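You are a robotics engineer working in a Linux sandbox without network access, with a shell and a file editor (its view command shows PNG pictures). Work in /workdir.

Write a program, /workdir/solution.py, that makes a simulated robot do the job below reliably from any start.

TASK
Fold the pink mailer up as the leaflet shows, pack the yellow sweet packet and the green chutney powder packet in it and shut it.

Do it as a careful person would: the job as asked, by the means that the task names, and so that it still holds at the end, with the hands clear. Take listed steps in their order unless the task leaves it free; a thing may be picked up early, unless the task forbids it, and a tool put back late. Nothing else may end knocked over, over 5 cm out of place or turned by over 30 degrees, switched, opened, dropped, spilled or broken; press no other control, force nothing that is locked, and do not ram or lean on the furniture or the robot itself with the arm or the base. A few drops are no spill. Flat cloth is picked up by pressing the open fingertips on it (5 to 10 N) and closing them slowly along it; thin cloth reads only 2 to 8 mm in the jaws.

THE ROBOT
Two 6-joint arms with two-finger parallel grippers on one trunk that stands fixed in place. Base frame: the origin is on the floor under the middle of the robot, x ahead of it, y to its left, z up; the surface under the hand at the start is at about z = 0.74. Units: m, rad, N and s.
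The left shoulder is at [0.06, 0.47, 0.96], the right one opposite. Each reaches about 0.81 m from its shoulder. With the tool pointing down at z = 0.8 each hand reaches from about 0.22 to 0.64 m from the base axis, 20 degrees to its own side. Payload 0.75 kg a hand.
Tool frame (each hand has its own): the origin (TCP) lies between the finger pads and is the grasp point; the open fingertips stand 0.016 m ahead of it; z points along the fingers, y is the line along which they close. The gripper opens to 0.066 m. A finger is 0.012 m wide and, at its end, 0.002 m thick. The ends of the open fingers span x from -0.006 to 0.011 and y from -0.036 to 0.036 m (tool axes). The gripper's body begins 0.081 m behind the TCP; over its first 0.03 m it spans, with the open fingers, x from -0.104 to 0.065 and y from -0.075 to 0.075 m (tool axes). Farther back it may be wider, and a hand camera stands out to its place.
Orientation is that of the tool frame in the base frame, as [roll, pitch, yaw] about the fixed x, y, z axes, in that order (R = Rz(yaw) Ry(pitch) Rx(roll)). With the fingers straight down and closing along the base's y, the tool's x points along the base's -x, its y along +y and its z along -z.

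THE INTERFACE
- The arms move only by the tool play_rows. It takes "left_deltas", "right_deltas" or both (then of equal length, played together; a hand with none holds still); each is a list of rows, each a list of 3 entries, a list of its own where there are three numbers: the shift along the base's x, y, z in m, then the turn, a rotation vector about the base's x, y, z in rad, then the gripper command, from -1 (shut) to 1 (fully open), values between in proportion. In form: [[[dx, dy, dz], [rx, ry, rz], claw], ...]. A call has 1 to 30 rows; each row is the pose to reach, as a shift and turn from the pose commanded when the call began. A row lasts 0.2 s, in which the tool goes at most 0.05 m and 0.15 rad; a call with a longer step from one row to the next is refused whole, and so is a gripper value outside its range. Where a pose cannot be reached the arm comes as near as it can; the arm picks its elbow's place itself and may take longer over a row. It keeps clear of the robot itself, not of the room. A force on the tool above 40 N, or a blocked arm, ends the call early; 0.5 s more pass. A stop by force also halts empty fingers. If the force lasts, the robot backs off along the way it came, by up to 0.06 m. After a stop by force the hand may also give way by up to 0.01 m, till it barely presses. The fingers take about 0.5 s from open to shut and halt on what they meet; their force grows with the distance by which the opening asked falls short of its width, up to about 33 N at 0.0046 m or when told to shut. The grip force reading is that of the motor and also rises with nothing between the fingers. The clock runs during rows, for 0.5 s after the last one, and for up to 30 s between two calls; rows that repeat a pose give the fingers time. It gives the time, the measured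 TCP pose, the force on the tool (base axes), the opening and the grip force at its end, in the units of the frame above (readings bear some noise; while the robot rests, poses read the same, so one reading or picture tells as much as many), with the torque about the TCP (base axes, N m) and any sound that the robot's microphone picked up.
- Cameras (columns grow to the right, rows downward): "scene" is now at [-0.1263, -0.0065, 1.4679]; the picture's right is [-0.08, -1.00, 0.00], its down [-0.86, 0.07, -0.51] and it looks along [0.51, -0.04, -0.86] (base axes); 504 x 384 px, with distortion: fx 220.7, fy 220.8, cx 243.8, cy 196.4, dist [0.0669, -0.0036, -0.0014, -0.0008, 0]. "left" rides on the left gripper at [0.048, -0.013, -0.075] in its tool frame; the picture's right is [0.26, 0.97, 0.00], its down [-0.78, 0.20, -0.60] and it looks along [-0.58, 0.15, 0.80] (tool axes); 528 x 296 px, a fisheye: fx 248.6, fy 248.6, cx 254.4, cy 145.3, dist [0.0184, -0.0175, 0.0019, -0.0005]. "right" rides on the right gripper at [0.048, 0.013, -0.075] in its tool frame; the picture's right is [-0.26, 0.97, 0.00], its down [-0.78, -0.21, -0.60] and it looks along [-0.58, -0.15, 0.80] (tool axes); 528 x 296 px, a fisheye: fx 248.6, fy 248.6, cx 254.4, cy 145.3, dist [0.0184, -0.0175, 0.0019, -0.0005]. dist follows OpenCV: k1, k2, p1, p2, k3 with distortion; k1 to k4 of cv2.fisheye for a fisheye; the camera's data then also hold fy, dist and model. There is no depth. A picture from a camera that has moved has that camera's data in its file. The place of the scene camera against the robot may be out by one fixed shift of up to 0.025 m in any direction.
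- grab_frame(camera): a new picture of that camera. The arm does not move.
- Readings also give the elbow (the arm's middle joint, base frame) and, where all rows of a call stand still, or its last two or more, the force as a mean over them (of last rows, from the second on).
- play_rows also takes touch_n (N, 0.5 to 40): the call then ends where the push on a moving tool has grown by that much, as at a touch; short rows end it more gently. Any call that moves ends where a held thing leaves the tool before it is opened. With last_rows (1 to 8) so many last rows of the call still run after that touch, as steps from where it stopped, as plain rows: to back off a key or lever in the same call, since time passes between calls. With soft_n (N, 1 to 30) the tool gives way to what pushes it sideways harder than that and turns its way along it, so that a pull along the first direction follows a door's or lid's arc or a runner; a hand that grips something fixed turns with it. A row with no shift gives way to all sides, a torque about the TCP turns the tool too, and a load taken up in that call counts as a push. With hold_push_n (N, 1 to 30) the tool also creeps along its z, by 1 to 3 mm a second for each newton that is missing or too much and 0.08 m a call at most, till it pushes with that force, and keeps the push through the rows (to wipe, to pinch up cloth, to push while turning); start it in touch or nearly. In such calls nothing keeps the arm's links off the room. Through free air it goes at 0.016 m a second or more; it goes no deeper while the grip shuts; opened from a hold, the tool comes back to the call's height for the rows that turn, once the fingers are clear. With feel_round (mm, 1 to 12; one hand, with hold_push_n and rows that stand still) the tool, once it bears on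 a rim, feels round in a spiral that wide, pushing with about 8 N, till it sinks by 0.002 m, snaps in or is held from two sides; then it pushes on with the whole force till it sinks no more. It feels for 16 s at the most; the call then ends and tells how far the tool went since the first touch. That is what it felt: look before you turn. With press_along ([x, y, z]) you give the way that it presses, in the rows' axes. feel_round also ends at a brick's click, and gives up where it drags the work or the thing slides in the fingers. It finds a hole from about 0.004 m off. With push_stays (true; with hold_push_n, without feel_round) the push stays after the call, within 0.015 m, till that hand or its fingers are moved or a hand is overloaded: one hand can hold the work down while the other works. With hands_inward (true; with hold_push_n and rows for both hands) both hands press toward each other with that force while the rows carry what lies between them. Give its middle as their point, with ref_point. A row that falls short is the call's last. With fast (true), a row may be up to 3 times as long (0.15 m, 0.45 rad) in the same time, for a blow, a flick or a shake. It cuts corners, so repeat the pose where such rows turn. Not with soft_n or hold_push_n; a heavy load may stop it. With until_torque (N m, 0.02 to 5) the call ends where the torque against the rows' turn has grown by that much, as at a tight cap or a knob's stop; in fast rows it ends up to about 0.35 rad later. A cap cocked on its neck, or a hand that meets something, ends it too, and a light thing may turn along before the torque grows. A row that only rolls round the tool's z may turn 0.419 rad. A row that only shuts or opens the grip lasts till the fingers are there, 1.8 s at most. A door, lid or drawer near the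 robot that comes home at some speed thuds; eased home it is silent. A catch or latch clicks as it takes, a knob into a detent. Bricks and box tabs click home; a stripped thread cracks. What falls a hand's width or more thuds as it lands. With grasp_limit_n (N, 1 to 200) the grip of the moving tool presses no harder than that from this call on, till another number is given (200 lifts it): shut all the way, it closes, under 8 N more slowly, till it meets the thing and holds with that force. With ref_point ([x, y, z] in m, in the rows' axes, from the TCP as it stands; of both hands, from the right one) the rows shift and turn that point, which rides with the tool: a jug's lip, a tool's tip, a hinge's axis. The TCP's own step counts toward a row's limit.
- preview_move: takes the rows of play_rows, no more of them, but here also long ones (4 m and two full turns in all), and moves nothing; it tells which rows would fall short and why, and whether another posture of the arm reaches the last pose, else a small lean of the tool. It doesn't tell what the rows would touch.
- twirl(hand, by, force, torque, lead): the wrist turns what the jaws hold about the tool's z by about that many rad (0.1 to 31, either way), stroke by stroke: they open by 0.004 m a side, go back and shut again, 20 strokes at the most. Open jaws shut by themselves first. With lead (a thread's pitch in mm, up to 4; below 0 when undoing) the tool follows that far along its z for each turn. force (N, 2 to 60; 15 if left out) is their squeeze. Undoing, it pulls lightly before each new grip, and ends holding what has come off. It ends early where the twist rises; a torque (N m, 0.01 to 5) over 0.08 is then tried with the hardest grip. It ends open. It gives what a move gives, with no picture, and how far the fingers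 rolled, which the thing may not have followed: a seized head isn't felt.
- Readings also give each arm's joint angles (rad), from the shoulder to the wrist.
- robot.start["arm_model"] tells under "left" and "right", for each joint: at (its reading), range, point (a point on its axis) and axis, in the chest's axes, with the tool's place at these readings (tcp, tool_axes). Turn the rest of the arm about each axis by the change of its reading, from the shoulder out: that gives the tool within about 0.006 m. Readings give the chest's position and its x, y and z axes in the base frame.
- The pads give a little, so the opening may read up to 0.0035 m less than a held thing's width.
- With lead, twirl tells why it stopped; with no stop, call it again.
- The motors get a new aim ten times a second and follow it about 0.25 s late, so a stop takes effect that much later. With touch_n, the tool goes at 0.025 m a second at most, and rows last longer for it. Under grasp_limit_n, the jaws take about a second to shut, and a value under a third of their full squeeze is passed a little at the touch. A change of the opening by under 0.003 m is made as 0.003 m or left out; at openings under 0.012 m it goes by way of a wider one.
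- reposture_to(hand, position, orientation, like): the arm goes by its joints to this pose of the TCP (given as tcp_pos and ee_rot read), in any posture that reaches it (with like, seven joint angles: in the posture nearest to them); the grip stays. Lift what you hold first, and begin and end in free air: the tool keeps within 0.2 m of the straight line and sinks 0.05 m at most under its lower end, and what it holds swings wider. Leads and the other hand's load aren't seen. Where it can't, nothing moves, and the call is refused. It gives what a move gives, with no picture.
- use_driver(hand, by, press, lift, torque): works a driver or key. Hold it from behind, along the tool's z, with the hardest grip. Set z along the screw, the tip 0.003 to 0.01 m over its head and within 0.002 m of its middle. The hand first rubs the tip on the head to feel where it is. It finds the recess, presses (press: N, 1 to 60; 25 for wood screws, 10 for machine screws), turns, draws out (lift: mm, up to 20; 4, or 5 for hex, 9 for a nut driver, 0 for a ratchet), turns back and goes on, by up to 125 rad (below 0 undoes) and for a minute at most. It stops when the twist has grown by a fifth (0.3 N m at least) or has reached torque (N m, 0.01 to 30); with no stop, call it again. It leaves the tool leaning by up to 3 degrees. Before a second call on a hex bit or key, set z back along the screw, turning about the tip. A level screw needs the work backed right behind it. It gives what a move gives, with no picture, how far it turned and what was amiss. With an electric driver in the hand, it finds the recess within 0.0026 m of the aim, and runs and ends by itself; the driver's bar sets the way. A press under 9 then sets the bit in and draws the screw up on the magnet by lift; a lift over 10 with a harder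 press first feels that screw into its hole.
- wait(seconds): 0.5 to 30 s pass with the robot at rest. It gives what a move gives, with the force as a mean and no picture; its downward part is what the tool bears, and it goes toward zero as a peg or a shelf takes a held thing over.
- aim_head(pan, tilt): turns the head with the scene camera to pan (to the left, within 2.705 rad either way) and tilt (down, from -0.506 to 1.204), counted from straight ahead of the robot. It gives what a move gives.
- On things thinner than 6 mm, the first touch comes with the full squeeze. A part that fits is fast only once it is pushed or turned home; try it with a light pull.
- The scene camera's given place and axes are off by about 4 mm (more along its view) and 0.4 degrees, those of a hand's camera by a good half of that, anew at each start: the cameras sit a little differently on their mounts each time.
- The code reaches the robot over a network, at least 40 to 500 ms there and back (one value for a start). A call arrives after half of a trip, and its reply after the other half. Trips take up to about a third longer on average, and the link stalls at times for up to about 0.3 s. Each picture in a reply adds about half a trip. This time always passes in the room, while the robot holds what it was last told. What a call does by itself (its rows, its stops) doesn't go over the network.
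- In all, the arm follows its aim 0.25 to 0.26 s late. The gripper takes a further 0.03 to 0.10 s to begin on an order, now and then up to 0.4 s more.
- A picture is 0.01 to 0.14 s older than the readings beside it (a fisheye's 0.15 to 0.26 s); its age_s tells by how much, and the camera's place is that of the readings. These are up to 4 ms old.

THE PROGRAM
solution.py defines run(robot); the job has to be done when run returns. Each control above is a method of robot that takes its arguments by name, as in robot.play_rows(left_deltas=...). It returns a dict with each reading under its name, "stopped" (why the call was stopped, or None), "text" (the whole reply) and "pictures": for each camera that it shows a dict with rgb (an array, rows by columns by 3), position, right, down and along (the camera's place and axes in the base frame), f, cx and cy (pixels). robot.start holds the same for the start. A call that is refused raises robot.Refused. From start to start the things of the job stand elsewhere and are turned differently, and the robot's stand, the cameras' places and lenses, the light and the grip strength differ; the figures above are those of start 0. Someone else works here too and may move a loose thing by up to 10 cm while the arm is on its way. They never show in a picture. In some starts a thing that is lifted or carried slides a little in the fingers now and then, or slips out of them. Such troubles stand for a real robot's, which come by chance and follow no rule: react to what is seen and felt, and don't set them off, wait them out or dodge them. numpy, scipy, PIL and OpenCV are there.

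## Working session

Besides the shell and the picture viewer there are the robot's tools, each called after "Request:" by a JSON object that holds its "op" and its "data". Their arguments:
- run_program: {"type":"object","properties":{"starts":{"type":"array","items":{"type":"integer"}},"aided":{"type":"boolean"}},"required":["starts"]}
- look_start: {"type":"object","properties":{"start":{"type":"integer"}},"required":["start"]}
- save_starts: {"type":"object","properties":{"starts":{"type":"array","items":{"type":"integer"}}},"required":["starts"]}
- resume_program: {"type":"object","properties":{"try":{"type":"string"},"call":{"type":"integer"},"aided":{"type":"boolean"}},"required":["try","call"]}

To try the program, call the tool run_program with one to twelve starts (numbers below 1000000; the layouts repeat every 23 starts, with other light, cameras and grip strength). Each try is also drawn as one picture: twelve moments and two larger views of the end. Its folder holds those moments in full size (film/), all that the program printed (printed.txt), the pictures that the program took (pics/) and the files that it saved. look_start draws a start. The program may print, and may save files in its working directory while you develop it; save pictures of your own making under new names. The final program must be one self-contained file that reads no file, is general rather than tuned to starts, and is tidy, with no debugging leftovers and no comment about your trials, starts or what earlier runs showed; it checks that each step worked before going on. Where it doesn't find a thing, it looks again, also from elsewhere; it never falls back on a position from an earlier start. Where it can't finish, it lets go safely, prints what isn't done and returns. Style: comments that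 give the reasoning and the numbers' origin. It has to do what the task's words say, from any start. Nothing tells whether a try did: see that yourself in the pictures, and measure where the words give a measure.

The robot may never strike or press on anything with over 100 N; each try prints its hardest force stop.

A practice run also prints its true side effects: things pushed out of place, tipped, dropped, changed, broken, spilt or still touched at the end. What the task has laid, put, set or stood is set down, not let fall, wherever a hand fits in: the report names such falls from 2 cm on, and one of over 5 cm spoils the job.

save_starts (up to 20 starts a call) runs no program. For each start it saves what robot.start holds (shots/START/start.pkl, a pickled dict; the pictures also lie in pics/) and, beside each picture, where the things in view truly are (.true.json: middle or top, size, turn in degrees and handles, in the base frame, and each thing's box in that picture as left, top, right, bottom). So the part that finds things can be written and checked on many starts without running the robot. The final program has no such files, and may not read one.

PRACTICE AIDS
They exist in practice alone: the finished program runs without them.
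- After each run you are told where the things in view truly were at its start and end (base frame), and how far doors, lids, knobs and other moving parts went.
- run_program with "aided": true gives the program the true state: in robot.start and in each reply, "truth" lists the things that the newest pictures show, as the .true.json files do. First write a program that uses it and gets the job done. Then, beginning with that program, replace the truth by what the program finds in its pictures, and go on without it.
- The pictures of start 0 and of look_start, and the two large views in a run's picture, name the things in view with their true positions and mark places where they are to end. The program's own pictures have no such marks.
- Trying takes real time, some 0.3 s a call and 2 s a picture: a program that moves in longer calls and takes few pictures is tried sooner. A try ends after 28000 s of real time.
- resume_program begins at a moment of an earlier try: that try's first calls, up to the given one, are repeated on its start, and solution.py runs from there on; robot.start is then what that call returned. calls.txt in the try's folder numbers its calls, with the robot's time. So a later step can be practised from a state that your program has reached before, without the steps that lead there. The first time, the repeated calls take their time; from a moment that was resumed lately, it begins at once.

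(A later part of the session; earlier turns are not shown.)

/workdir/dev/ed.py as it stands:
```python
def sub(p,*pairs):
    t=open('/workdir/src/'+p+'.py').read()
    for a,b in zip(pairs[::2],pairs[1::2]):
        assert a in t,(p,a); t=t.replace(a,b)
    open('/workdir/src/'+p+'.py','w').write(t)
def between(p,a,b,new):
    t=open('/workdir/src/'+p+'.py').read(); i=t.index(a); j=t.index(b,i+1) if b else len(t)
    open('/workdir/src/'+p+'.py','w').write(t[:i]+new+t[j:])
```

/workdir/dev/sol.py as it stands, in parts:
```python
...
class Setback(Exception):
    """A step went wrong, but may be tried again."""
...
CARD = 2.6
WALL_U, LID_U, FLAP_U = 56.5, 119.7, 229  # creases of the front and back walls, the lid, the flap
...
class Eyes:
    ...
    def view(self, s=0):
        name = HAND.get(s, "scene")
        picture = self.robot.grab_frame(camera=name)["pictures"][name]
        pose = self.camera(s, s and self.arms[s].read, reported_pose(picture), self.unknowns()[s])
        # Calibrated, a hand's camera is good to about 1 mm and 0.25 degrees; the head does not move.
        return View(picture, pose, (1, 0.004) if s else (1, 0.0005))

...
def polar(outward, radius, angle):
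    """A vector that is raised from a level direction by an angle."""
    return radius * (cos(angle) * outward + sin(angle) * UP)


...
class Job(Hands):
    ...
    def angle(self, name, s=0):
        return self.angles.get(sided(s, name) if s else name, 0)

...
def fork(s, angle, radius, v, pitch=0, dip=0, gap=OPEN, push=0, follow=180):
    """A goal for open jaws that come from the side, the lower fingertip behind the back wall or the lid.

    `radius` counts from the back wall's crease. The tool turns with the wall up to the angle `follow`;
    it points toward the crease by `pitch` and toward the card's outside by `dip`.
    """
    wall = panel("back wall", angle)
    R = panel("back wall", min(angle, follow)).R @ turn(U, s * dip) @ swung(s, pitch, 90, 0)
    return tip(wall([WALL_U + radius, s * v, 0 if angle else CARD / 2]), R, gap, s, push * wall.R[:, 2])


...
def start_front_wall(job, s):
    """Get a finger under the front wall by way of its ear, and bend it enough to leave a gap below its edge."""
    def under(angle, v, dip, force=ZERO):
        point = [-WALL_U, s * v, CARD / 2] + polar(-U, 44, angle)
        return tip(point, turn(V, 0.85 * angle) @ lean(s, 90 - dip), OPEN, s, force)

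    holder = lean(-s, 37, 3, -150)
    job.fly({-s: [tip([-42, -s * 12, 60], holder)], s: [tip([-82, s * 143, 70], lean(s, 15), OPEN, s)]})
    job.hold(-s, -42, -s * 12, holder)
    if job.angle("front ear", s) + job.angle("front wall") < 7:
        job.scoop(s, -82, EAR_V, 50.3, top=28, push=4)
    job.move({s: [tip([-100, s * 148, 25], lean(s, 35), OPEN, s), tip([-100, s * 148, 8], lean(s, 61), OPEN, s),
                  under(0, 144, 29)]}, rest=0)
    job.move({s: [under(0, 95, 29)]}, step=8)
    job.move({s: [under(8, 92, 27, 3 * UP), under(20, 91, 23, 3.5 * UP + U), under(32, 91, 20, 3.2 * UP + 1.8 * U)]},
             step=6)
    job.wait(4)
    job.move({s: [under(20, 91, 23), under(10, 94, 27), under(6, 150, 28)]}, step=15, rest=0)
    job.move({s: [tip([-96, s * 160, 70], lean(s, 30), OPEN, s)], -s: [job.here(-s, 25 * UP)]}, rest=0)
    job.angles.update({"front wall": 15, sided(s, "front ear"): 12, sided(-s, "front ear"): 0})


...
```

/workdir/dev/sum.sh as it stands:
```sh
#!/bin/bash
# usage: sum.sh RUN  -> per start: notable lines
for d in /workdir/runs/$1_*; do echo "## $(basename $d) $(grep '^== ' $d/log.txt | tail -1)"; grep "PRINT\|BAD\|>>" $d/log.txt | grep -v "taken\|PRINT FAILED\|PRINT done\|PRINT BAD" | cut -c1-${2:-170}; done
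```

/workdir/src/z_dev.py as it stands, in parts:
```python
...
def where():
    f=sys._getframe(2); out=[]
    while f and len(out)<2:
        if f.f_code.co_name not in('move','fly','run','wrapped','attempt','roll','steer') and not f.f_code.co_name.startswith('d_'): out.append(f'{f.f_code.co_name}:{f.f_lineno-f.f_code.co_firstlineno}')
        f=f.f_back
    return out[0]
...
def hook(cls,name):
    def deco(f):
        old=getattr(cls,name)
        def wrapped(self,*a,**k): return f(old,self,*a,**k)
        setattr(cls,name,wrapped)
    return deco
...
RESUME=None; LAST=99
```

Request:
{"op": "run_program", "data": {"starts": [2,9,10,11,19,5], "aided": true}}

```text
start 2: the program ran to its end; ended at 266 s after 138 calls; force stops 1, the hardest at 40 N; side effects: sweet box is still touched; picture: runs/057_start2/film.png
truly, at the start (base frame, m): pink mailer middle [0.318, 0.007, 0.741], turned -122.0 degrees; yellow sweet packet middle [0.423, 0.277, 0.751], turned 49.0 degrees; pink mailer inside top [0.321, 0.005, 0.743], turned -122.0 degrees; green chutney powder packet middle [0.418, -0.259, 0.749], turned 66.0 degrees; pink mailer left front ear middle [0.304, 0.148, 0.741], turned to -0.0 degrees (shut 90.0, open 0.0); pink mailer left outer wall middle [0.383, 0.111, 0.741], turned to -0.0 degrees (shut 90.0, open 0.0); pink mailer left wall top middle [0.401, 0.141, 0.741], turned to 0.0 degrees (shut 90.0, open 0.0); pink mailer right outer wall middle [0.253, -0.097, 0.741], turned to -0.0 degrees (shut 90.0, open 0.0); pink mailer left inner wall middle [0.419, 0.17, 0.741], turned to 0.0 degrees (shut 90.0, open 0.0); pink mailer right wall top middle [0.235, -0.127, 0.741], turned to 0.0 degrees (shut 90.0, open 0.0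); pink mailer right back ear middle [0.332, -0.134, 0.741], turned to 0.0 degrees (shut 90.0, open 0.0); pink mailer front wall middle [0.244, 0.053, 0.741], turned to 0.0 degrees (shut 90.0, open 0.0); pink mailer right inner wall middle [0.217, -0.156, 0.741], turned to 0.0 degrees (shut 90.0, open 0.0); pink mailer right front ear middle [0.185, -0.043, 0.741], turned to -0.0 degrees (shut 90.0, open 0.0); pink mailer left back ear middle [0.451, 0.057, 0.741], turned to 0.0 degrees (shut 90.0, open 0.0); pink mailer back wall middle [0.393, -0.039, 0.741], turned to -0.0 degrees (shut 90.0, open 0.0)
truly, at the end (base frame, m): pink mailer middle [0.381, -0.003, 0.741], turned -90.0 degrees; yellow sweet packet middle [0.583, 0.31, 0.751], turned -180.0 degrees; pink mailer inside top [0.385, -0.003, 0.743], turned -90.0 degrees; green chutney powder packet middle [0.587, -0.264, 0.749], turned -180.0 degrees; pink mailer right front ear middle [0.295, -0.115, 0.744], turned to 6.0 degrees (shut 90.0, open 0.0); pink mailer front wall middle [0.293, -0.003, 0.742], turned to 0.0 degrees (shut 90.0, open 0.0); pink mailer left front ear middle [0.294, 0.11, 0.742], turned to 0.0 degrees (shut 90.0, open 0.0); pink mailer right outer wall middle [0.381, -0.125, 0.742], turned to 0.0 degrees (shut 90.0, open 0.0); pink mailer right wall top middle [0.382, -0.16, 0.742], turned to 0.6 degrees (shut 90.0, open 0.0); pink mailer left outer wall middle [0.38, 0.12, 0.742], turned to 0.0 degrees (shut 90.0, open 0.0); pink mailer right inner wall middle [0.382, -0.194, 0.742], turned to -0.0 degrees (shut 90.0, open 0.0); pink mailer back wall middle [0.463, -0.002, 0.76], turned to 35.0 degrees (shut 90.0, open 0.0); pink mailer left wall top middle [0.38, 0.155, 0.742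], turned to 0.5 degrees (shut 90.0, open 0.0); pink mailer left back ear middle [0.462, 0.11, 0.759], turned to 0.0 degrees (shut 90.0, open 0.0); pink mailer left inner wall middle [0.38, 0.189, 0.742], turned to -0.0 degrees (shut 90.0, open 0.0); pink mailer right back ear middle [0.463, -0.115, 0.759], turned to 0.0 degrees (shut 90.0, open 0.0)
truly, parts that move: pink mailer left front ear turns from 90 (shut) to 0 (open) degrees: -0 at the start, -0 to -0 on the way, 0 at the end; pink mailer left outer wall turns from 90 (shut) to 0 (open) degrees: -0 at the start, -0 to -0 on the way, 0 at the end; pink mailer left wall top turns from 90 (shut) to 0 (open) degrees: 0 at the start, 0 to 0.5 on the way, 0.5 at the end; pink mailer right outer wall turns from 90 (shut) to 0 (open) degrees: -0 at the start, -0.1 to -0 on the way, 0 at the end; pink mailer left inner wall turns from 90 (shut) to 0 (open) degrees: 0 at the start, 0 to 0 on the way, -0 at the end; pink mailer right wall top turns from 90 (shut) to 0 (open) degrees: 0 at the start, 0 to 0.6 on the way, 0.6 at the end; pink mailer right back ear turns from 90 (shut) to 0 (open) degrees: 0 at the start, 0 to 0 on the way, 0 at the end; pink mailer front wall turns from 90 (shut) to 0 (open) degrees: 0 at the start, 0 to 0 on the way, 0 at the end
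FAILED 5 fold the front wall stopped in row 5 (right hand): the force on the tool passed its limit at 40 N (the readings are from after the stop); the commanded pose is now the measured one

start 9: the program ran to its end; ended at 485 s after 214 calls; force stops 0; side effects: none; picture: runs/057_start9/film.png
truly, at the start (base frame, m): pink mailer middle [0.254, 0.083, 0.741], turned -98.0 degrees; yellow sweet packet middle [0.389, 0.328, 0.751], turned 18.0 degrees; pink mailer inside top [0.258, 0.083, 0.743], turned -98.0 degrees; green chutney powder packet middle [0.392, -0.147, 0.749], turned 76.0 degrees; pink mailer left inner wall middle [0.282, 0.273, 0.741], turned to 0.0 degrees (shut 90.0, open 0.0); pink mailer right back ear middle [0.323, -0.041, 0.741], turned to 0.0 degrees (shut 90.0, open 0.0); pink mailer right outer wall middle [0.236, -0.038, 0.741], turned to -0.0 degrees (shut 90.0, open 0.0); pink mailer left wall top middle [0.277, 0.239, 0.741], turned to 0.0 degrees (shut 90.0, open 0.0); pink mailer left back ear middle [0.356, 0.182, 0.741], turned to 0.0 degrees (shut 90.0, open 0.0); pink mailer right wall top middle [0.231, -0.072, 0.741], turned to 0.0 degrees (shut 90.0, open 0.0); pink mailer back wall middle [0.341, 0.07, 0.741], turned to -0.0 degrees (shut 90.0, open 0.0); pink mailer left lid wing middle [0.442, 0.159, 0.741], turned to 0.0 degrees (shut 90.0, open 0.0); pink mailer right inner wall middle [0.226, -0.106, 0.741], turned to 0.0 degrees (shut 90.0, open 0.0); pink mailer left outer wall middle [0.272, 0.205, 0.741], turned to -0.0 degrees (shut 90.0, open 0.0); pink mailer right lid wing middle [0.412, -0.044, 0.741], turned to 0.0 degrees (shut 90.0, open 0.0); pink mailer right front ear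 middle [0.152, -0.015, 0.741], turned to -0.0 degrees (shut 90.0, open 0.0)
truly, at the end (base frame, m): pink mailer middle [0.386, 0.004, 0.741], turned -90.0 degrees; yellow sweet packet middle [0.606, 0.371, 0.751], turned -179.0 degrees; pink mailer inside top [0.39, 0.004, 0.743], turned -90.0 degrees; green chutney powder packet middle [0.594, -0.223, 0.749], turned -180.0 degrees; pink mailer right lid wing middle [0.454, -0.099, 0.859], turned to 0.1 degrees (shut 90.0, open 0.0); pink mailer left lid wing middle [0.452, 0.106, 0.859], turned to 7.4 degrees (shut 90.0, open 0.0); pink mailer right inner wall middle [0.385, -0.188, 0.742], turned to -0.0 degrees (shut 90.0, open 0.0); pink mailer left inner wall middle [0.387, 0.195, 0.742], turned to -0.0 degrees (shut 90.0, open 0.0); pink mailer right wall top middle [0.385, -0.154, 0.742], turned to 1.1 degrees (shut 90.0, open 0.0); pink mailer left wall top middle [0.387, 0.161, 0.742], turned to 0.4 degrees (shut 90.0, open 0.0); pink mailer right front ear middle [0.31, -0.104, 0.769], turned to -32.0 degrees (shut 90.0, open 0.0); pink mailer right outer wall middle [0.385, -0.119, 0.742], turned to 0.1 degrees (shut 90.0, open 0.0); pink mailer right back ear middle [0.457, -0.106, 0.77], turned to -29.1 degrees (shut 90.0, open 0.0); pink mailer left front ear middle [0.349, 0.091, 0.776], turned to 90.0 degrees (shut 90.0, open 0.0); pink mailer left outer wall middle [0.387, 0.126, 0.742], turned to 0.0 degrees (shut 90.0, open 0.0); pink mailer left back ear middle [0.458, 0.113, 0.77], turned to -28.1 degrees (shut 90.0, open 0.0)
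truly, parts that move: pink mailer left inner wall turns from 90 (shut) to 0 (open) degrees: 0 at the start, 0 to 0 on the way, -0 at the end; pink mailer right back ear turns from 90 (shut) to 0 (open) degrees: 0 at the start, -53.8 to 0 on the way, -29.1 at the end; pink mailer right outer wall turns from 90 (shut) to 0 (open) degrees: -0 at the start, -0.1 to 0.1 on the way, 0.1 at the end; pink mailer left wall top turns from 90 (shut) to 0 (open) degrees: 0 at the start, 0 to 0.5 on the way, 0.4 at the end; pink mailer left back ear turns from 90 (shut) to 0 (open) degrees: 0 at the start, -51.4 to 0 on the way, -28.1 at the end; pink mailer right wall top turns from 90 (shut) to 0 (open) degrees: 0 at the start, 0 to 1.2 on the way, 1.1 at the end; pink mailer back wall turns from 90 (shut) to 0 (open) degrees: -0 at the start, -0 to 154.7 on the way, 84 at the end; pink mailer left lid wing turns from 90 (shut) to 0 (open) degrees: 0 at the start, 0 to 14.7 on the way, 7.4 at the end
FAILED 7 fold the left ears an ear has not stayed in

start 10: the program ran to its end; ended at 647 s after 294 calls; force stops 0; side effects: none; picture: runs/057_start10/film.png
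truly, at the start (base frame, m): pink mailer middle [0.34, 0.121, 0.741], turned -67.0 degrees; yellow sweet packet middle [0.287, 0.404, 0.751], turned -135.0 degrees; pink mailer inside top [0.343, 0.123, 0.743], turned -67.0 degrees; green chutney powder packet middle [0.303, -0.111, 0.749], turned 85.0 degrees; pink mailer left lid wing middle [0.46, 0.285, 0.741], turned to 0.0 degrees (shut 90.0, open 0.0); pink mailer left back ear middle [0.375, 0.259, 0.741], turned to 0.0 degrees (shut 90.0, open 0.0); pink mailer left inner wall middle [0.264, 0.297, 0.741], turned to 0.0 degrees (shut 90.0, open 0.0); pink mailer right front ear middle [0.304, -0.016, 0.741], turned to -0.0 degrees (shut 90.0, open 0.0); pink mailer left wall top middle [0.278, 0.266, 0.741], turned to 0.0 degrees (shut 90.0, open 0.0); pink mailer front wall middle [0.259, 0.087, 0.741], turned to 0.0 degrees (shut 90.0, open 0.0); pink mailer left outer wall middle [0.291, 0.234, 0.741], turned to -0.0 degrees (shut 90.0, open 0.0); pink mailer right outer wall middle [0.388, 0.009, 0.741], turned to -0.0 degrees (shut 90.0, open 0.0); pink mailer right wall top middle [0.402, -0.023, 0.741], turned to 0.0 degrees (shut 90.0, open 0.0); pink mailer right inner wall middle [0.415, -0.055, 0.741], turned to 0.0 degrees (shut 90.0, open 0.0); pink mailer lid middle [0.5, 0.19, 0.741], turned to -0.0 degrees (shut 90.0, open 0.0); pink mailer right back ear middle [0.464, 0.052, 0.741], turned to 0.0 degrees (shut 90.0, open 0.0)
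truly, at the end (base frame, m): pink mailer middle [0.398, 0.057, 0.741], turned -90.0 degrees; yellow sweet packet middle [0.591, 0.355, 0.751], turned 0.0 degrees; pink mailer inside top [0.402, 0.057, 0.743], turned -90.0 degrees; green chutney powder packet middle [0.59, -0.178, 0.749], turned -180.0 degrees; pink mailer front wall middle [0.341, 0.056, 0.773], turned to 89.8 degrees (shut 90.0, open 0.0); pink mailer right front ear middle [0.367, -0.03, 0.772], turned to 92.2 degrees (shut 90.0, open 0.0); pink mailer back wall middle [0.461, 0.057, 0.772], turned to 76.8 degrees (shut 90.0, open 0.0); pink mailer left front ear middle [0.366, 0.144, 0.772], turned to 90.7 degrees (shut 90.0, open 0.0); pink mailer right back ear middle [0.437, -0.032, 0.777], turned to 87.0 degrees (shut 90.0, open 0.0); pink mailer right outer wall middle [0.398, -0.054, 0.766], turned to 51.5 degrees (shut 90.0, open 0.0); pink mailer left wall top middle [0.397, 0.193, 0.789], turned to 35.5 degrees (shut 90.0, open 0.0); pink mailer left lid wing middle [0.477, 0.16, 0.857], turned to 9.8 degrees (shut 90.0, open 0.0); pink mailer left inner wall middle [0.397, 0.185, 0.823], turned to 25.3 degrees (shut 90.0, open 0.0); pink mailer left back ear middle [0.436, 0.145, 0.777], turned to 88.2 degrees (shut 90.0, open 0.0); pink mailer left outer wall middle [0.397, 0.17, 0.764], turned to 44.8 degrees (shut 90.0, open 0.0); pink mailer right wall top middle [0.399, -0.073, 0.794], turned to 39.8 degrees (shut 90.0, open 0.0)
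truly, parts that move: pink mailer left lid wing turns from 90 (shut) to 0 (open) degrees: 0 at the start, 0 to 32.9 on the way, 9.8 at the end; pink mailer left back ear turns from 90 (shut) to 0 (open) degrees: 0 at the start, -52.1 to 147.8 on the way, 88.2 at the end; pink mailer left inner wall turns from 90 (shut) to 0 (open) degrees: 0 at the start, 0 to 51.8 on the way, 25.3 at the end; pink mailer right front ear turns from 90 (shut) to 0 (open) degrees: -0 at the start, -59.6 to 154.2 on the way, 92.2 at the end; pink mailer left wall top turns from 90 (shut) to 0 (open) degrees: 0 at the start, 0 to 63.4 on the way, 35.5 at the end; pink mailer front wall turns from 90 (shut) to 0 (open) degrees: 0 at the start, 0 to 155.5 on the way, 89.8 at the end; pink mailer left outer wall turns from 90 (shut) to 0 (open) degrees: -0 at the start, -0 to 90.4 on the way, 44.8 at the end; pink mailer right outer wall turns from 90 (shut) to 0 (open) degrees: -0 at the start, -0.1 to 90.8 on the way, 51.5 at the end
uler("xyz").tolist()))
        ^^^^^^^^^^^^^^^^^^^^^^^^^^^^^^^^^^^^^^^^^^^^^^^^^^^^^^^^^^^^^^^^^^
  File "solution.py", line 1579, in call
    def call(**k): r=getattr(s.robot,name)(**k); s.n+=1; return s.take(r)
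                     ~~~~~~~~~~~~~~~~~~~~~^^^^^
           ~~~~~~~~~~~~^^
Refused: it found no way there; nothing moved

start 11: the program ran to its end; ended at 961 s after 421 calls; force stops 0; side effects: none; picture: runs/057_start11/film.png
truly, at the start (base frame, m): pink mailer middle [0.293, -0.042, 0.741], turned -71.0 degrees; yellow sweet packet middle [0.453, 0.183, 0.751], turned -15.0 degrees; pink mailer inside top [0.296, -0.041, 0.743], turned -71.0 degrees; green chutney powder packet middle [0.235, -0.332, 0.749], turned 50.0 degrees; pink mailer left back ear middle [0.339, 0.092, 0.741], turned to 0.0 degrees (shut 90.0, open 0.0); pink mailer left outer wall middle [0.253, 0.074, 0.741], turned to -0.0 degrees (shut 90.0, open 0.0); pink mailer back wall middle [0.376, -0.014, 0.741], turned to -0.0 degrees (shut 90.0, open 0.0); pink mailer left lid wing middle [0.425, 0.111, 0.741], turned to 0.0 degrees (shut 90.0, open 0.0); pink mailer left wall top middle [0.242, 0.107, 0.741], turned to 0.0 degrees (shut 90.0, open 0.0); pink mailer lid middle [0.458, 0.014, 0.741], turned to -0.0 degrees (shut 90.0, open 0.0); pink mailer left inner wall middle [0.231, 0.139, 0.741], turned to 0.0 degrees (shut 90.0, open 0.0); pink mailer right inner wall middle [0.354, -0.224, 0.741], turned to 0.0 degrees (shut 90.0, open 0.0); pink mailer right wall top middle [0.343, -0.191, 0.741], turned to 0.0 degrees (shut 90.0, open 0.0); pink mailer right outer wall middle [0.332, -0.158, 0.741], turned to -0.0 degrees (shut 90.0, open 0.0); pink mailer left front ear middle [0.175, 0.037, 0.741], turned to -0.0 degrees (shut 90.0, open 0.0); pink mailer right back ear middle [0.411, -0.121, 0.741], turned to 0.0 degrees (shut 90.0, open 0.0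)
truly, at the end (base frame, m): pink mailer right wall top middle [0.393, -0.084, 0.805], turned to 88.2 degrees (shut 90.0, open 0.0); pink mailer left wall top middle [0.39, 0.092, 0.804], turned to 90.9 degrees (shut 90.0, open 0.0); pink mailer right outer wall middle [0.393, -0.087, 0.773], turned to 89.6 degrees (shut 90.0, open 0.0); pink mailer left outer wall middle [0.39, 0.095, 0.773], turned to 89.6 degrees (shut 90.0, open 0.0); pink mailer right inner wall middle [0.393, -0.08, 0.774], turned to 91.2 degrees (shut 90.0, open 0.0); pink mailer left inner wall middle [0.39, 0.088, 0.773], turned to 88.4 degrees (shut 90.0, open 0.0); pink mailer lid middle [0.391, 0.004, 0.802], turned to 91.2 degrees (shut 90.0, open 0.0); pink mailer front wall middle [0.334, 0.003, 0.773], turned to 89.2 degrees (shut 90.0, open 0.0); pink mailer back wall middle [0.447, 0.005, 0.773], turned to 91.2 degrees (shut 90.0, open 0.0); leaflet middle [0.708, -0.037, 0.873], turned -89.0 degrees
truly, parts that move: pink mailer left back ear turns from 90 (shut) to 0 (open) degrees: 0 at the start, -51.9 to 148.5 on the way, 89.5 at the end; pink mailer left outer wall turns from 90 (shut) to 0 (open) degrees: -0 at the start, -0 to 90.4 on the way, 89.6 at the end; pink mailer back wall turns from 90 (shut) to 0 (open) degrees: -0 at the start, -0 to 154.8 on the way, 91.2 at the end; pink mailer left lid wing turns from 90 (shut) to 0 (open) degrees: 0 at the start, 0 to 91.9 on the way, 89 at the end; pink mailer left wall top turns from 90 (shut) to 0 (open) degrees: 0 at the start, 0 to 98.3 on the way, 90.9 at the end; pink mailer lid turns from 90 (shut) to 0 (open) degrees: -0 at the start, -0.9 to 91.2 on the way, 91.2 at the end; pink mailer left inner wall turns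 from 90 (shut) to 0 (open) degrees: 0 at the start, 0 to 104.8 on the way, 88.4 at the end; pink mailer right inner wall turns from 90 (shut) to 0 (open) degrees: 0 at the start, 0 to 106.4 on the way, 91.2 at the end
done {'lbe': 90, 'low': 90, 'bw': 91, 'lw': 89, 'lwt': 91, 'l': 91, 'liw': 88, 'riw': 91, 'rwt': 88, 'row': 90, 'lfe': 90, 'rbe': 90, 'rfe': 90, 'fw': 89, 'rw': 89, 'f': 88}

start 19: the program ran to its end; ended at 411 s after 210 calls; force stops 0; side effects: none; picture: runs/057_start19/film.png
truly, at the start (base frame, m): pink mailer middle [0.31, -0.066, 0.741], turned -71.0 degrees; yellow sweet packet middle [0.584, 0.202, 0.751], turned 71.0 degrees; pink mailer inside top [0.314, -0.065, 0.743], turned -71.0 degrees; green chutney powder packet middle [0.597, -0.267, 0.749], turned -38.0 degrees; pink mailer right inner wall middle [0.372, -0.248, 0.741], turned to 0.0 degrees (shut 90.0, open 0.0); pink mailer right wall top middle [0.361, -0.215, 0.741], turned to 0.0 degrees (shut 90.0, open 0.0); pink mailer right outer wall middle [0.35, -0.182, 0.741], turned to -0.0 degrees (shut 90.0, open 0.0); pink mailer left back ear middle [0.356, 0.068, 0.741], turned to 0.0 degrees (shut 90.0, open 0.0); pink mailer right back ear middle [0.429, -0.145, 0.741], turned to 0.0 degrees (shut 90.0, open 0.0); pink mailer left wall top middle [0.259, 0.082, 0.741], turned to 0.0 degrees (shut 90.0, open 0.0); pink mailer left inner wall middle [0.248, 0.115, 0.741], turned to 0.0 degrees (shut 90.0, open 0.0); pink mailer right front ear middle [0.265, -0.201, 0.741], turned to -0.0 degrees (shut 90.0, open 0.0); pink mailer left outer wall middle [0.271, 0.049, 0.741], turned to -0.0 degrees (shut 90.0, open 0.0); pink mailer left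 lid wing middle [0.442, 0.087, 0.741], turned to 0.0 degrees (shut 90.0, open 0.0); pink mailer back wall middle [0.394, -0.038, 0.741], turned to -0.0 degrees (shut 90.0, open 0.0); pink mailer right lid wing middle [0.509, -0.107, 0.741], turned to 0.0 degrees (shut 90.0, open 0.0)
truly, at the end (base frame, m): pink mailer middle [0.388, 0.003, 0.741], turned -90.0 degrees; yellow sweet packet middle [0.589, 0.261, 0.751], turned 0.0 degrees; pink mailer inside top [0.392, 0.003, 0.743], turned -90.0 degrees; green chutney powder packet middle [0.597, -0.267, 0.749], turned -38.0 degrees; pink mailer right lid wing middle [0.444, -0.099, 0.86], turned to 0.1 degrees (shut 90.0, open 0.0); pink mailer left lid wing middle [0.439, 0.106, 0.86], turned to 10.0 degrees (shut 90.0, open 0.0); pink mailer left inner wall middle [0.388, 0.195, 0.742], turned to -0.0 degrees (shut 90.0, open 0.0); pink mailer right inner wall middle [0.389, -0.188, 0.742], turned to -0.0 degrees (shut 90.0, open 0.0); pink mailer left wall top middle [0.388, 0.161, 0.742], turned to 0.4 degrees (shut 90.0, open 0.0); pink mailer right wall top middle [0.389, -0.154, 0.742], turned to 1.1 degrees (shut 90.0, open 0.0); pink mailer left front ear middle [0.35, 0.09, 0.776], turned to 90.4 degrees (shut 90.0, open 0.0); pink mailer right front ear middle [0.314, -0.106, 0.769], turned to -29.2 degrees (shut 90.0, open 0.0); pink mailer left outer wall middle [0.388, 0.126, 0.742], turned to 0.0 degrees (shut 90.0, open 0.0); pink mailer left back ear middle [0.453, 0.114, 0.772], turned to -21.5 degrees (shut 90.0, open 0.0); pink mailer right back ear middle [0.457, -0.106, 0.772], turned to -28.8 degrees (shut 90.0, open 0.0); pink mailer right outer wall middle [0.388, -0.119, 0.742], turned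 to 0.1 degrees (shut 90.0, open 0.0)
truly, parts that move: pink mailer right inner wall turns from 90 (shut) to 0 (open) degrees: 0 at the start, 0 to 0 on the way, -0 at the end; pink mailer right wall top turns from 90 (shut) to 0 (open) degrees: 0 at the start, 0 to 1.2 on the way, 1.1 at the end; pink mailer right outer wall turns from 90 (shut) to 0 (open) degrees: -0 at the start, -0.1 to 0.1 on the way, 0.1 at the end; pink mailer left back ear turns from 90 (shut) to 0 (open) degrees: 0 at the start, -51.7 to 0 on the way, -21.5 at the end; pink mailer right back ear turns from 90 (shut) to 0 (open) degrees: 0 at the start, -53.8 to 0 on the way, -28.8 at the end; pink mailer left wall top turns from 90 (shut) to 0 (open) degrees: 0 at the start, 0 to 0.5 on the way, 0.4 at the end; pink mailer left inner wall turns from 90 (shut) to 0 (open) degrees: 0 at the start, 0 to 0 on the way, -0 at the end; pink mailer right front ear turns from 90 (shut) to 0 (open) degrees: -0 at the start, -60.7 to 22.7 on the way, -29.2 at the end
FAILED 7 fold the left ears an ear has not stayed in

start 5: the program ran to its end; ended at 890 s after 416 calls; force stops 0; side effects: none; picture: runs/057_start5/film.png
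truly, at the start (base frame, m): pink mailer middle [0.316, 0.008, 0.741], turned -90.0 degrees; yellow sweet packet middle [0.488, 0.173, 0.751], turned 1.0 degrees; pink mailer inside top [0.32, 0.008, 0.743], turned -90.0 degrees; green chutney powder packet middle [0.511, -0.198, 0.749], turned 23.0 degrees; pink mailer right inner wall middle [0.316, -0.183, 0.741], turned to 0.0 degrees (shut 90.0, open 0.0); pink mailer right wall top middle [0.316, -0.149, 0.741], turned to 0.0 degrees (shut 90.0, open 0.0); pink mailer right back ear middle [0.403, -0.104, 0.741], turned to 0.0 degrees (shut 90.0, open 0.0); pink mailer right outer wall middle [0.316, -0.114, 0.741], turned to -0.0 degrees (shut 90.0, open 0.0); pink mailer right lid wing middle [0.491, -0.095, 0.741], turned to 0.0 degrees (shut 90.0, open 0.0); pink mailer right front ear middle [0.229, -0.104, 0.741], turned to -0.0 degrees (shut 90.0, open 0.0); pink mailer back wall middle [0.404, 0.008, 0.741], turned to -0.0 degrees (shut 90.0, open 0.0); pink mailer lid middle [0.491, 0.008, 0.741], turned to -0.0 degrees (shut 90.0, open 0.0); pink mailer left front ear middle [0.23, 0.121, 0.741], turned to -0.0 degrees (shut 90.0, open 0.0); pink mailer left outer wall middle [0.316, 0.131, 0.741], turned to -0.0 degrees (shut 90.0, open 0.0); pink mailer left wall top middle [0.316, 0.166, 0.741], turned to 0.0 degrees (shut 90.0, open 0.0); pink mailer front wall middle [0.228, 0.008, 0.741], turned to 0.0 degrees (shut 90.0, open 0.0)
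truly, at the end (base frame, m): pink mailer left wall top middle [0.385, 0.096, 0.805], turned to 81.5 degrees (shut 90.0, open 0.0); pink mailer right wall top middle [0.389, -0.08, 0.805], turned to 86.7 degrees (shut 90.0, open 0.0); pink mailer left outer wall middle [0.385, 0.099, 0.773], turned to 89.6 degrees (shut 90.0, open 0.0); pink mailer right outer wall middle [0.389, -0.083, 0.773], turned to 89.6 degrees (shut 90.0, open 0.0); pink mailer left inner wall middle [0.385, 0.092, 0.775], turned to 97.8 degrees (shut 90.0, open 0.0); pink mailer right inner wall middle [0.389, -0.076, 0.774], turned to 92.6 degrees (shut 90.0, open 0.0); pink mailer lid middle [0.387, 0.008, 0.802], turned to 91.2 degrees (shut 90.0, open 0.0); pink mailer front wall middle [0.33, 0.007, 0.773], turned to 89.2 degrees (shut 90.0, open 0.0); leaflet middle [0.747, -0.066, 0.873], turned -97.0 degrees
truly, parts that move: pink mailer right inner wall turns from 90 (shut) to 0 (open) degrees: 0 at the start, 0 to 109.8 on the way, 92.6 at the end; pink mailer right wall top turns from 90 (shut) to 0 (open) degrees: 0 at the start, 0 to 99.6 on the way, 86.7 at the end; pink mailer right back ear turns from 90 (shut) to 0 (open) degrees: 0 at the start, -53.6 to 144 on the way, 89.5 at the end; pink mailer right outer wall turns from 90 (shut) to 0 (open) degrees: -0 at the start, -0.1 to 90.7 on the way, 89.6 at the end; pink mailer right lid wing turns from 90 (shut) to 0 (open) degrees: 0 at the start, 0 to 93.3 on the way, 89 at the end; pink mailer right front ear turns from 90 (shut) to 0 (open) degrees: -0 at the start, -65.9 to 153.5 on the way, 89.5 at the end; pink mailer back wall turns from 90 (shut) to 0 (open) degrees: -0 at the start, -0 to 154.7 on the way, 91.2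 at the end; pink mailer lid turns from 90 (shut) to 0 (open) degrees: -0 at the start, -1 to 91.2 on the way, 91.2 at the end
Trying to pack the left packet: the yellow packet has gone.
done {'riw': 93, 'rwt': 87, 'rbe': 90, 'row': 90, 'rw': 89, 'rfe': 90, 'bw': 91, 'l': 91, 'lfe': 90, 'low': 90, 'lwt': 82, 'fw': 89, 'liw': 98, 'lbe': 90, 'lw': 89, 'f': 88}
```

```bash
cd /workdir; dev/sum.sh 057
```

```text
## 057_start10 == 12 roll the sides in @289 t=637
  >> right hand out of reach, approached as far as the arm can: row 5 (row 5: joint 2 at its end (1 is at the shoulder); short by 0.012 m and 0.0 rad)
  >> right hand out of reach, approached as far as the arm can: row 3 (row 3: joint 2 at its end (1 is at the shoulder); short by 0.005 m and 0.0 rad)
PRINT uler("xyz").tolist()))
## 057_start11 == 16 shut the lid @388 t=876
  >> heard: click, click
  >> heard: click, click
## 057_start19 == 7 fold the left ears @185 t=340
## 057_start2 == 5 fold the front wall @126 t=233
  >> stopped in row 5 (right hand): the force on the tool passed its limit at 40 N (the readings are from after the stop); the commanded pose is now the measured one
## 057_start5 == 16 shut the lid @383 t=809
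  >> stopped in row 2 (right hand): the held thing left the tool; the commanded pose is now the measured one
  >> stopped (right hand): the held thing left the tool; the commanded pose is now the measured one
  >> heard: click, click
  >> heard: click, click
PRINT Trying to pack the left packet: the yellow packet has gone.
  >> left hand out of reach, approached as far as the arm can: row 2 (row 2: joint 2 at its end (1 is at the shoulder); short by 0.01 m and 0.0 rad)
## 057_start9 == 7 fold the left ears @189 t=406
```

```bash
cd /workdir && awk '/== 5/,0' runs/057_start2/log.txt | cut -c1-150 | head -12; for n in 5 9 10 11 19; do awk '/== 5/,/== 6/' runs/057_start$n/log.txt | grep "scoop:19\|scoop:22\|start_front_wall:1[34]" | cut -d' ' -f3- | sed 's/ L([^)]*) e([^)]*) F[0-9]* g0//' | tr '\n' '|'; echo; done;  for n in 9 19 5 10 11; do echo "-- $n"; awk '/== 7/,/== 9/' runs/057_start$n/log.txt | grep "fold_ear:1[23]\|fold_ears:1[23]" | cut -c5-110 | head -$([ $n = 9 -o $n = 19 -o $n = 5 ] && echo 10 || echo 0); done; tail -22 runs/057_start10/log.txt | head -9 | cut -c1-150
```

```text
== 5 fold the front wall @126 t=233
128 start_front_wall:7 L(-42,13,60) e(0,1,-0) F3 g0 R(-81,-112,78) e(1,-1,-0) F2 g66 bw=35
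129 hold:2 L(-42,14,16) e(0,2,2) F3 g0 
130 hold:3 L(-42,12,3) e(0,0,1) F32 g0 M=(386,2,-0)
131 LOOK (385.1,1.5,-0.0) err(-1.0,-0.4,0.3) bw32 l2 f-3 lw14 rw3/0 lbe-7/0 rbe3 mis 328/6735 0.1s 
132 scoop:8 R(-83,-112,22) e(-1,-1,-0) F2 g66 
133 scoop:10 R(-83,-112,9) e(-1,-1,3) F15 g66 
134 scoop:16 R(-82,-114,7) e(0,-2,2) F8 g50 L(-41,13,3) e(1,0,1) F35 g0 
135 scoop:19 R(-82,-111,26) e(0,-4,-3) F9 g50 L(-41,13,3) e(1,0,1) F32 g0 rfe=22 M=(386,1,-0)
136 scoop:22 R(-83,-113,25) e(-1,1,0) F4 g49 L(-41,12,3) e(1,-1,1) F27 g0 rfe=6 M=(387,1,-0)
137 start_front_wall:11 R(-101,-132,30) e(0,-4,-0) F7 g64 
  >> stopped in row 5 (right hand): the force on the tool passed its limit at 40 N (the readings are from after the stop); the commanded pose is now t
R(-82,-109,27) e(0,-4,-3) F10 g53 rfe=22 M=(388,-2,0)|R(-81,-112,25) e(1,1,0) F2 g52 rfe=6|R(-95,-83,30) e(6,-4,-0) F7 g66 rfe=20|R(-80,-83,51) e(0,-4,-2) F5 g66 rfe=24 fw=27|
R(-83,-111,26) e(-1,-4,-3) F9 g49 rfe=21|R(-82,-113,25) e(0,1,0) F4 g48 rfe=6|R(-97,-81,31) e(3,-2,1) F6 g66 rfe=21|R(-81,-82,52) e(-1,-2,-0) F6 g66 rfe=22 fw=28|
R(-82,-111,26) e(0,-3,-3) F10 g50 rfe=21|R(-82,-112,26) e(0,2,1) F4 g48 rfe=5|R(-94,-83,30) e(6,-4,0) F7 g66 rfe=20|R(-80,-82,49) e(-1,-2,-3) F7 g66 rfe=22 fw=26 M=(390,54,0)|
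R(-81,-111,27) e(1,-3,-1) F10 g48 rfe=24 M=(387,-3,1)|R(-83,-115,25) e(-1,0,1) F4 g46 rfe=7|R(-97,-81,30) e(4,-2,0) F4 g66 rfe=21|R(-80,-81,50) e(0,-2,-2) F6 g66 rfe=22 fw=28|
R(-82,-107,27) e(0,-3,-3) F9 g57 rfe=23|R(-82,-109,25) e(0,2,-0) F4 g55 rfe=6|R(-99,-81,29) e(1,-2,-1) F5 g64 rfe=21|R(-81,-81,51) e(-2,-2,-1) F7 g65 rfe=22 fw=28 M=(388,-4,1)|
-- 9
fold_ear:12 L(-102,146,18) e(-1,1,-2) F3 g0 
fold_ear:13 L(-24,90,28) e(-1,-2,0) F4 g0 bw=92 lfe=84 fw=86 M=(383,3,-1)
fold_ears:12 L(36,75,40) e(-2,-1,-0) F3 g0 
fold_ears:13 L(65,82,40) e(6,6,-0) F4 g0 bw=78 lw=7
fold_ear:12 L(95,152,21) e(-1,3,-1) F5 g0 
fold_ear:13 L(19,87,30) e(-4,-4,2) F3 g0 lbe=-28 bw=84
-- 19
fold_ear:12 L(-101,147,22) e(-2,1,-0) F3 g0 
fold_ear:13 L(-24,91,26) e(-3,-1,-0) F4 g0 bw=92 fw=85 lfe=84 M=(389,-3,0)
fold_ears:12 L(37,77,41) e(-1,1,1) F3 g0 bw=91
fold_ears:13 L(64,81,40) e(5,5,0) F4 g0 lw=8 bw=78
fold_ear:12 L(97,151,21) e(-1,2,-0) F4 g0 
fold_ear:13 L(19,87,30) e(-4,-4,2) F4 g0 lbe=-22 bw=91
-- 5
fold_ear:12 L(-100,144,21) e(1,-1,-0) F2 g0 
fold_ear:13 L(-23,91,27) e(-1,-1,1) F3 g0 bw=92 lfe=86 fw=85 M=(384,-1,1)
fold_ears:12 L(39,75,39) e(1,-1,-1) F3 g0 bw=90
fold_ears:13 L(63,79,40) e(4,3,0) F4 g0 bw=78 lw=9
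fold_ear:12 L(102,149,22) e(0,2,1) F3 g0 
fold_ear:13 L(21,88,29) e(-2,-3,1) F3 g0 bw=82 lbe=91
fold_ear:12 R(-103,-146,21) e(-2,-2,-0) F3 g0 
fold_ear:13 R(-24,-90,26) e(-2,2,-0) F4 g0 rfe=83 fw=85 M=(387,4,2)
fold_ear:12 R(103,-149,21) e(1,-3,-0) F4 g0 
fold_ear:13 R(22,-89,28) e(0,2,1) F4 g0 rbe=88 bw=81
-- 10
-- 11
  File "solution.py", line 1579, in call
    def call(**k): r=getattr(s.robot,name)(**k); s.n+=1; return s.take(r)
                     ~~~~~~~~~~~~~~~~~~~~~^^^^^
           ~~~~~~~~~~~~^^
Refused: it found no way there; nothing moved
```

```bash
cd /workdir && grep LOOK runs/057_start19/log.txt | tail -3 | cut -c1-150; grep CAL runs/057_start19/log.txt | tail -1; awk '/== 12/,0' runs/057_start10/log.txt | head -12 | cut -c1-150; awk '/== 12/,/== 14/' runs/057_start5/log.txt | cut -c1-170
python3 - <<'E'
import sys; sys.path.insert(0,'dev')
from ed import *
sub('i_body','0 if angle else CARD / 2]','0 if angle else 3.5]','top=28, push=4)','top=34, push=4.2)','point = [-WALL_U, s * v, CARD / 2] + polar(-U, 44, angle)','point = [-WALL_U, s * v, CARD / 2] + polar(-U, 44, max(angle, 2.5))  # on the table, the tip would jam')
E
cat > src/zz.py <<'E'
LAST=7; RESUME=['057']
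@hook(Hands,'play')
def d_split(old,job,rows,**k):
    if where()=='fold_ear:13' and job.angle('left front ear')>60:
        n=len(rows[1]); cuts=[0,3,5,7,9,n]
        for a,b in zip(cuts,cuts[1:]): old(job,{1:rows[1][a:b]},**k); job.eyes.view(1)
        raise Setback('end')
    else: old(job,rows,**k)
E
./mk2 z_dev zz
```

```text
185 LOOK (386.8,-0.2,0.9) err(0.2,-0.3,0.1) bw94 l-0 f1 lw12 rw0 lbe-25 rbe-30 fw78 rfe-30 lfe-30 mis 2/21225 2/23535 1/4805 0.3s 
189 LOOK (385.6,-1.2,1.0) err(-0.9,-1.3,0.1) bw93 l-0 f4/0 lw14 rw-4/0 lbe-22 rbe-30 fw83/79 rfe-32 lfe-29 mis 273/3766 0.1s 
210 LOOK (390.0,-1.9,0.2) err(0.5,0.0,-0.1) bw91 l-0 f1 lw10 rw0 lbe-22 rbe-30 fw78 rfe-30 lfe92 mis 2/21770 9/24494 351/4900 3.1s 
CAL (331.5,-4.2,0.9) gauge(1.5,-5.2,0.3) res (0,0,1,1,1,1,0,1,1,0,0,1,1,1,1,0,1,1,1,1) head (-5,10,13) (-37,1,2,111,6,93)(1,-1,3) (11,15,-6,-30,-8,83)(-1,-2,1) 1.2s
== 12 roll the sides in @289 t=637
290 right_back_wall:5 R(-31,-16,130) e(-1,-1,-1) F4 g0 L(84,175,48) e(-1,0,-1) F4 g0 
  >> right hand out of reach, approached as far as the arm can: row 5 (row 5: joint 2 at its end (1 is at the shoulder); short by 0.012 m and 0.0 rad)
292 hold:2 R(-21,-10,33) e(-2,-2,19) F5 g0 bw=77
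  >> right hand out of reach, approached as far as the arm can: row 3 (row 3: joint 2 at its end (1 is at the shoulder); short by 0.005 m and 0.0 rad)
293 hold:3 R(-19,-8,10) e(-1,-1,8) F3 g0 
Traceback (most recent call last):
  File "solution.py", line 1671, in run
    try: DO(job,name,step,a)
         ~~^^^^^^^^^^^^^^^^^
  File "solution.py", line 1679, in DO
    def DO(job,name,step,a): attempt(job,name,step,a) if step.__name__ in RETRY else step(job,*a)
== 12 roll the sides in @278 t=604
279 right_back_wall:5 R(-24,-1,133) e(-4,-1,-2) F7 g0 L(84,176,48) e(-1,1,-1) F4 g0 bw=77
280 hold:2 R(-13,0,11) e(1,0,-3) F2 g0 
281 hold:3 R(-13,0,2) e(1,0,-0) F20 g0 
282 LOOK (388.8,9.1,0.9) err(-1.2,0.9,-0.6) bw79 l-2 f-1 lw15/11 rw-1 lbe96/90 rbe92/86 fw89 rfe90 lfe92 row54 rwt52/40 riw-3/11 low40 lwt42/35 liw20/31 mis 42/2251 0.1s 
283 right_back_wall:7 L(79,72,50) e(-3,0,0) F5 g0 
284 right_back_wall:8 L(60,72,55) e(-2,0,0) F7 g0 bw=88 lw=9
285 settle:14 L(60,71,55) e(-1,-1,0) F4 g0 
286 settle:14 L(61,71,55) e(-1,-1,-0) F4 g0 lw=10
287 right_back_wall:10 L(1,199,71) e(1,-1,1) F3 g0 
288 right_back_wall:11 R(-40,-140,151) e(0,0,1) F4 g0 row=51 M=(389,7,2)
289 inspect:3 L(-9,216,151) e(1,1,1) F4 g66 R(-10,-216,150) e(0,-1,-0) F3 g66 
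293 LOOK (389.8,7.4,1.5) err(0.8,0.2,-0.0) bw88 l-0 f1 lw10 rw0 lbe105/90 rbe94/86 fw88 rfe90 lfe92 row53 rwt50/40 riw-2/11 low41 lwt41/35 liw22/31 mis 60/16983 27/18392 
294 roll_sides:5 L(3,240,104) e(-1,-1,-1) F1 g49 R(4,-241,106) e(0,0,1) F2 g49 
295 roll_sides:8 L(2,162,34) e(-2,0,-2) F2 g49 R(3,-162,36) e(-1,0,0) F3 g49 
296 roll_sides:9 L(5,94,51) e(1,1,-1) F7 g49 R(6,-97,49) e(2,-4,-3) F7 g49 riw=13 rwt=77 rbe=90 row=90 low=90 lwt=61 liw=39 lw=11 M=(391,5,2)
297 roll_sides:10 L(9,85,49) e(5,2,2) F8 g28 R(9,-85,49) e(5,-3,1) F9 g28 riw=22 rwt=99 rfe=91 lfe=89 low=86 lwt=78 liw=56 lbe=89
298 wait 8 rwt=100 rfe=90 lwt=79
299 roll_sides:13 L(7,79,17) e(3,2,2) F4 g32 R(7,-81,15) e(3,-4,0) F3 g32 riw=60 rwt=99 bw=87 lfe=90 low=89 lwt=98 liw=63
  >> stopped in row 2 (right hand): the held thing left the tool; the commanded pose is now the measured one
  >> stopped (right hand): the held thing left the tool; the commanded pose is now the measured one
302 roll_sides:14 L(6,78,17) e(2,-2,5) F2 g27 R(7,-80,16) e(3,0,4) F8 g23 riw=73 rwt=90 rbe=89 row=89 M=(391,7,2)
303 roll_sides:15 L(7,88,21) e(3,1,7) F5 g9 R(7,-85,17) e(3,3,3) F6 g8 riw=110 rwt=70 rbe=90 row=90 low=90 lwt=75 fw=89 liw=105 lbe=90 M=(391,9,2) tilt=1
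304 latch:4 L(7,88,22) e(3,0,8) F3 g10 riw=109 rwt=71
  >> heard: click, click
305 latch:5 L(8,88,11) e(4,0,6) F12 g9 riw=110 lwt=81 liw=100 M=(390,8,2)
306 latch:6 L(8,87,14) e(4,-1,7) F4 g18 riw=106 rwt=74 bw=88 liw=98 M=(390,9,2) tilt=2
307 latch:4 R(6,-86,17) e(2,1,3) F3 g9 M=(390,8,2)
  >> heard: click, click
308 latch:5 R(5,-87,6) e(1,1,1) F17 g9 riw=100 rwt=80 bw=89 M=(390,7,2)
309 latch:6 R(4,-86,7) e(0,2,-0) F2 g18 riw=99 rwt=81 M=(390,8,1)
310 roll_sides:26 L(9,84,81) e(5,-1,10) F1 g0 R(4,-85,71) e(0,0,-0) F4 g0 
311 roll_sides:29 L(6,87,71) e(2,2,5) F16 g0 
312 roll_sides:29 R(4,-84,69) e(0,1,3) F20 g0 riw=94 rwt=86
313 roll_sides:30 L(-25,130,139) e(5,0,9) F3 g0 R(-29,-129,132) e(1,1,2) F4 g0 riw=93 rwt=88 lwt=82 M=(390,7,1)
314 inspect:3 L(-6,214,159) e(4,-1,9) F4 g66 R(-10,-214,151) e(0,1,1) F4 g66 
318 LOOK (390.2,8.0,0.8) err(0.2,0.8,-0.1) bw90 l-1 f1 lw11 rw0 lbe105/90 rbe94/90 fw89 rfe90 lfe90 row88 rwt79/88 riw90 low88 lwt83 liw90/98 mis 7/14146 8/15379 187/2571
== 13 pack the left packet @318 t=689
319 pick:3 L(618,257,83) e(3,1,8) F4 g66 
320 wait 0.5 Y=(679,253,-1,11,0)
PRINT Trying to pack the left packet: the yellow packet has gone.
324 withdraw:12 L(214,247,149) e(-1,2,-1) F2 g66 
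325 withdraw:14 L(-10,214,152) e(0,-1,2) F3 g66 
328 LOOK (388.8,8.0,1.0) err(-1.2,0.8,0.1) bw89 l-1 f1 lw12 rw1 lbe105/90 rbe94/90 fw89 rfe90 lfe90 row88 rwt75/88 riw90 low88 lwt79 liw90/98 mis 3/14189 8/15382 190/2576
331 pick:3 L(674,257,69) e(-1,-1,-3) F2 g66 
334 pick:11 L(674,253,30) e(-1,0,-0) F1 g66 
  >> left hand out of reach, approached as far as the arm can: row 2 (row 2: joint 2 at its end (1 is at the shoulder); short by 0.01 m and 0.0 rad)
338 pick:17 L(674,253,10) e(-1,0,6) F2 g66 
339 pick:18 L(672,254,5) e(-3,1,0) F6 g52 Y=(679,254,-1,11,0)
340 pack:6 L(673,253,42) e(-2,0,2) F6 g51 Y=(680,253,-1,48,0)
341 pack:9 L(-29,171,83) e(-4,1,-2) F3 g51 Y=(363,180,0,88,0)
342 LOOK (390.7,7.9,0.6) err(0.7,0.8,-0.4) bw89 l-0 f3 lw12 rw2 lbe105/90 rbe94/90 fw83/89 rfe90 lfe79/90 row88 rwt72/88 riw90 low88 lwt76/82 liw90/98 mis 190/2554 0.1s Y
343 pack:11 L(-7,28,84) e(-2,-1,-1) F5 g51 Y=(391,37,0,90,0)
344 pack:14 L(6,30,8) e(-3,1,1) F4 g52 rwt=87 M=(397,8,0) Y=(404,38,0,14,0)
345 let_go:2 L(7,30,7) e(-2,1,0) F4 g54 M=(396,9,-0) Y=(404,39,0,14,0)
346 let_go:3 L(8,29,43) e(-1,0,1) F2 g55 Y=(404,39,-1,14,0)
347 pack:17 L(-18,152,122) e(-3,2,2) F4 g64 
348 inspect:3 L(-12,215,151) e(-2,0,1) F3 g64 R(-9,-215,151) e(1,0,1) F4 g66 
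352 LOOK (396.2,9.8,-0.5) err(0.2,0.6,-0.4) bw89 l-1 f1 lw11 rw0 lbe105/90 rbe94/90 fw89 rfe89 lfe78/90 row88 rwt72/87 riw90 low87 lwt80 liw90/98 mis 238/14917 116/13730 
== 14 pack the right packet @352 t=740
```

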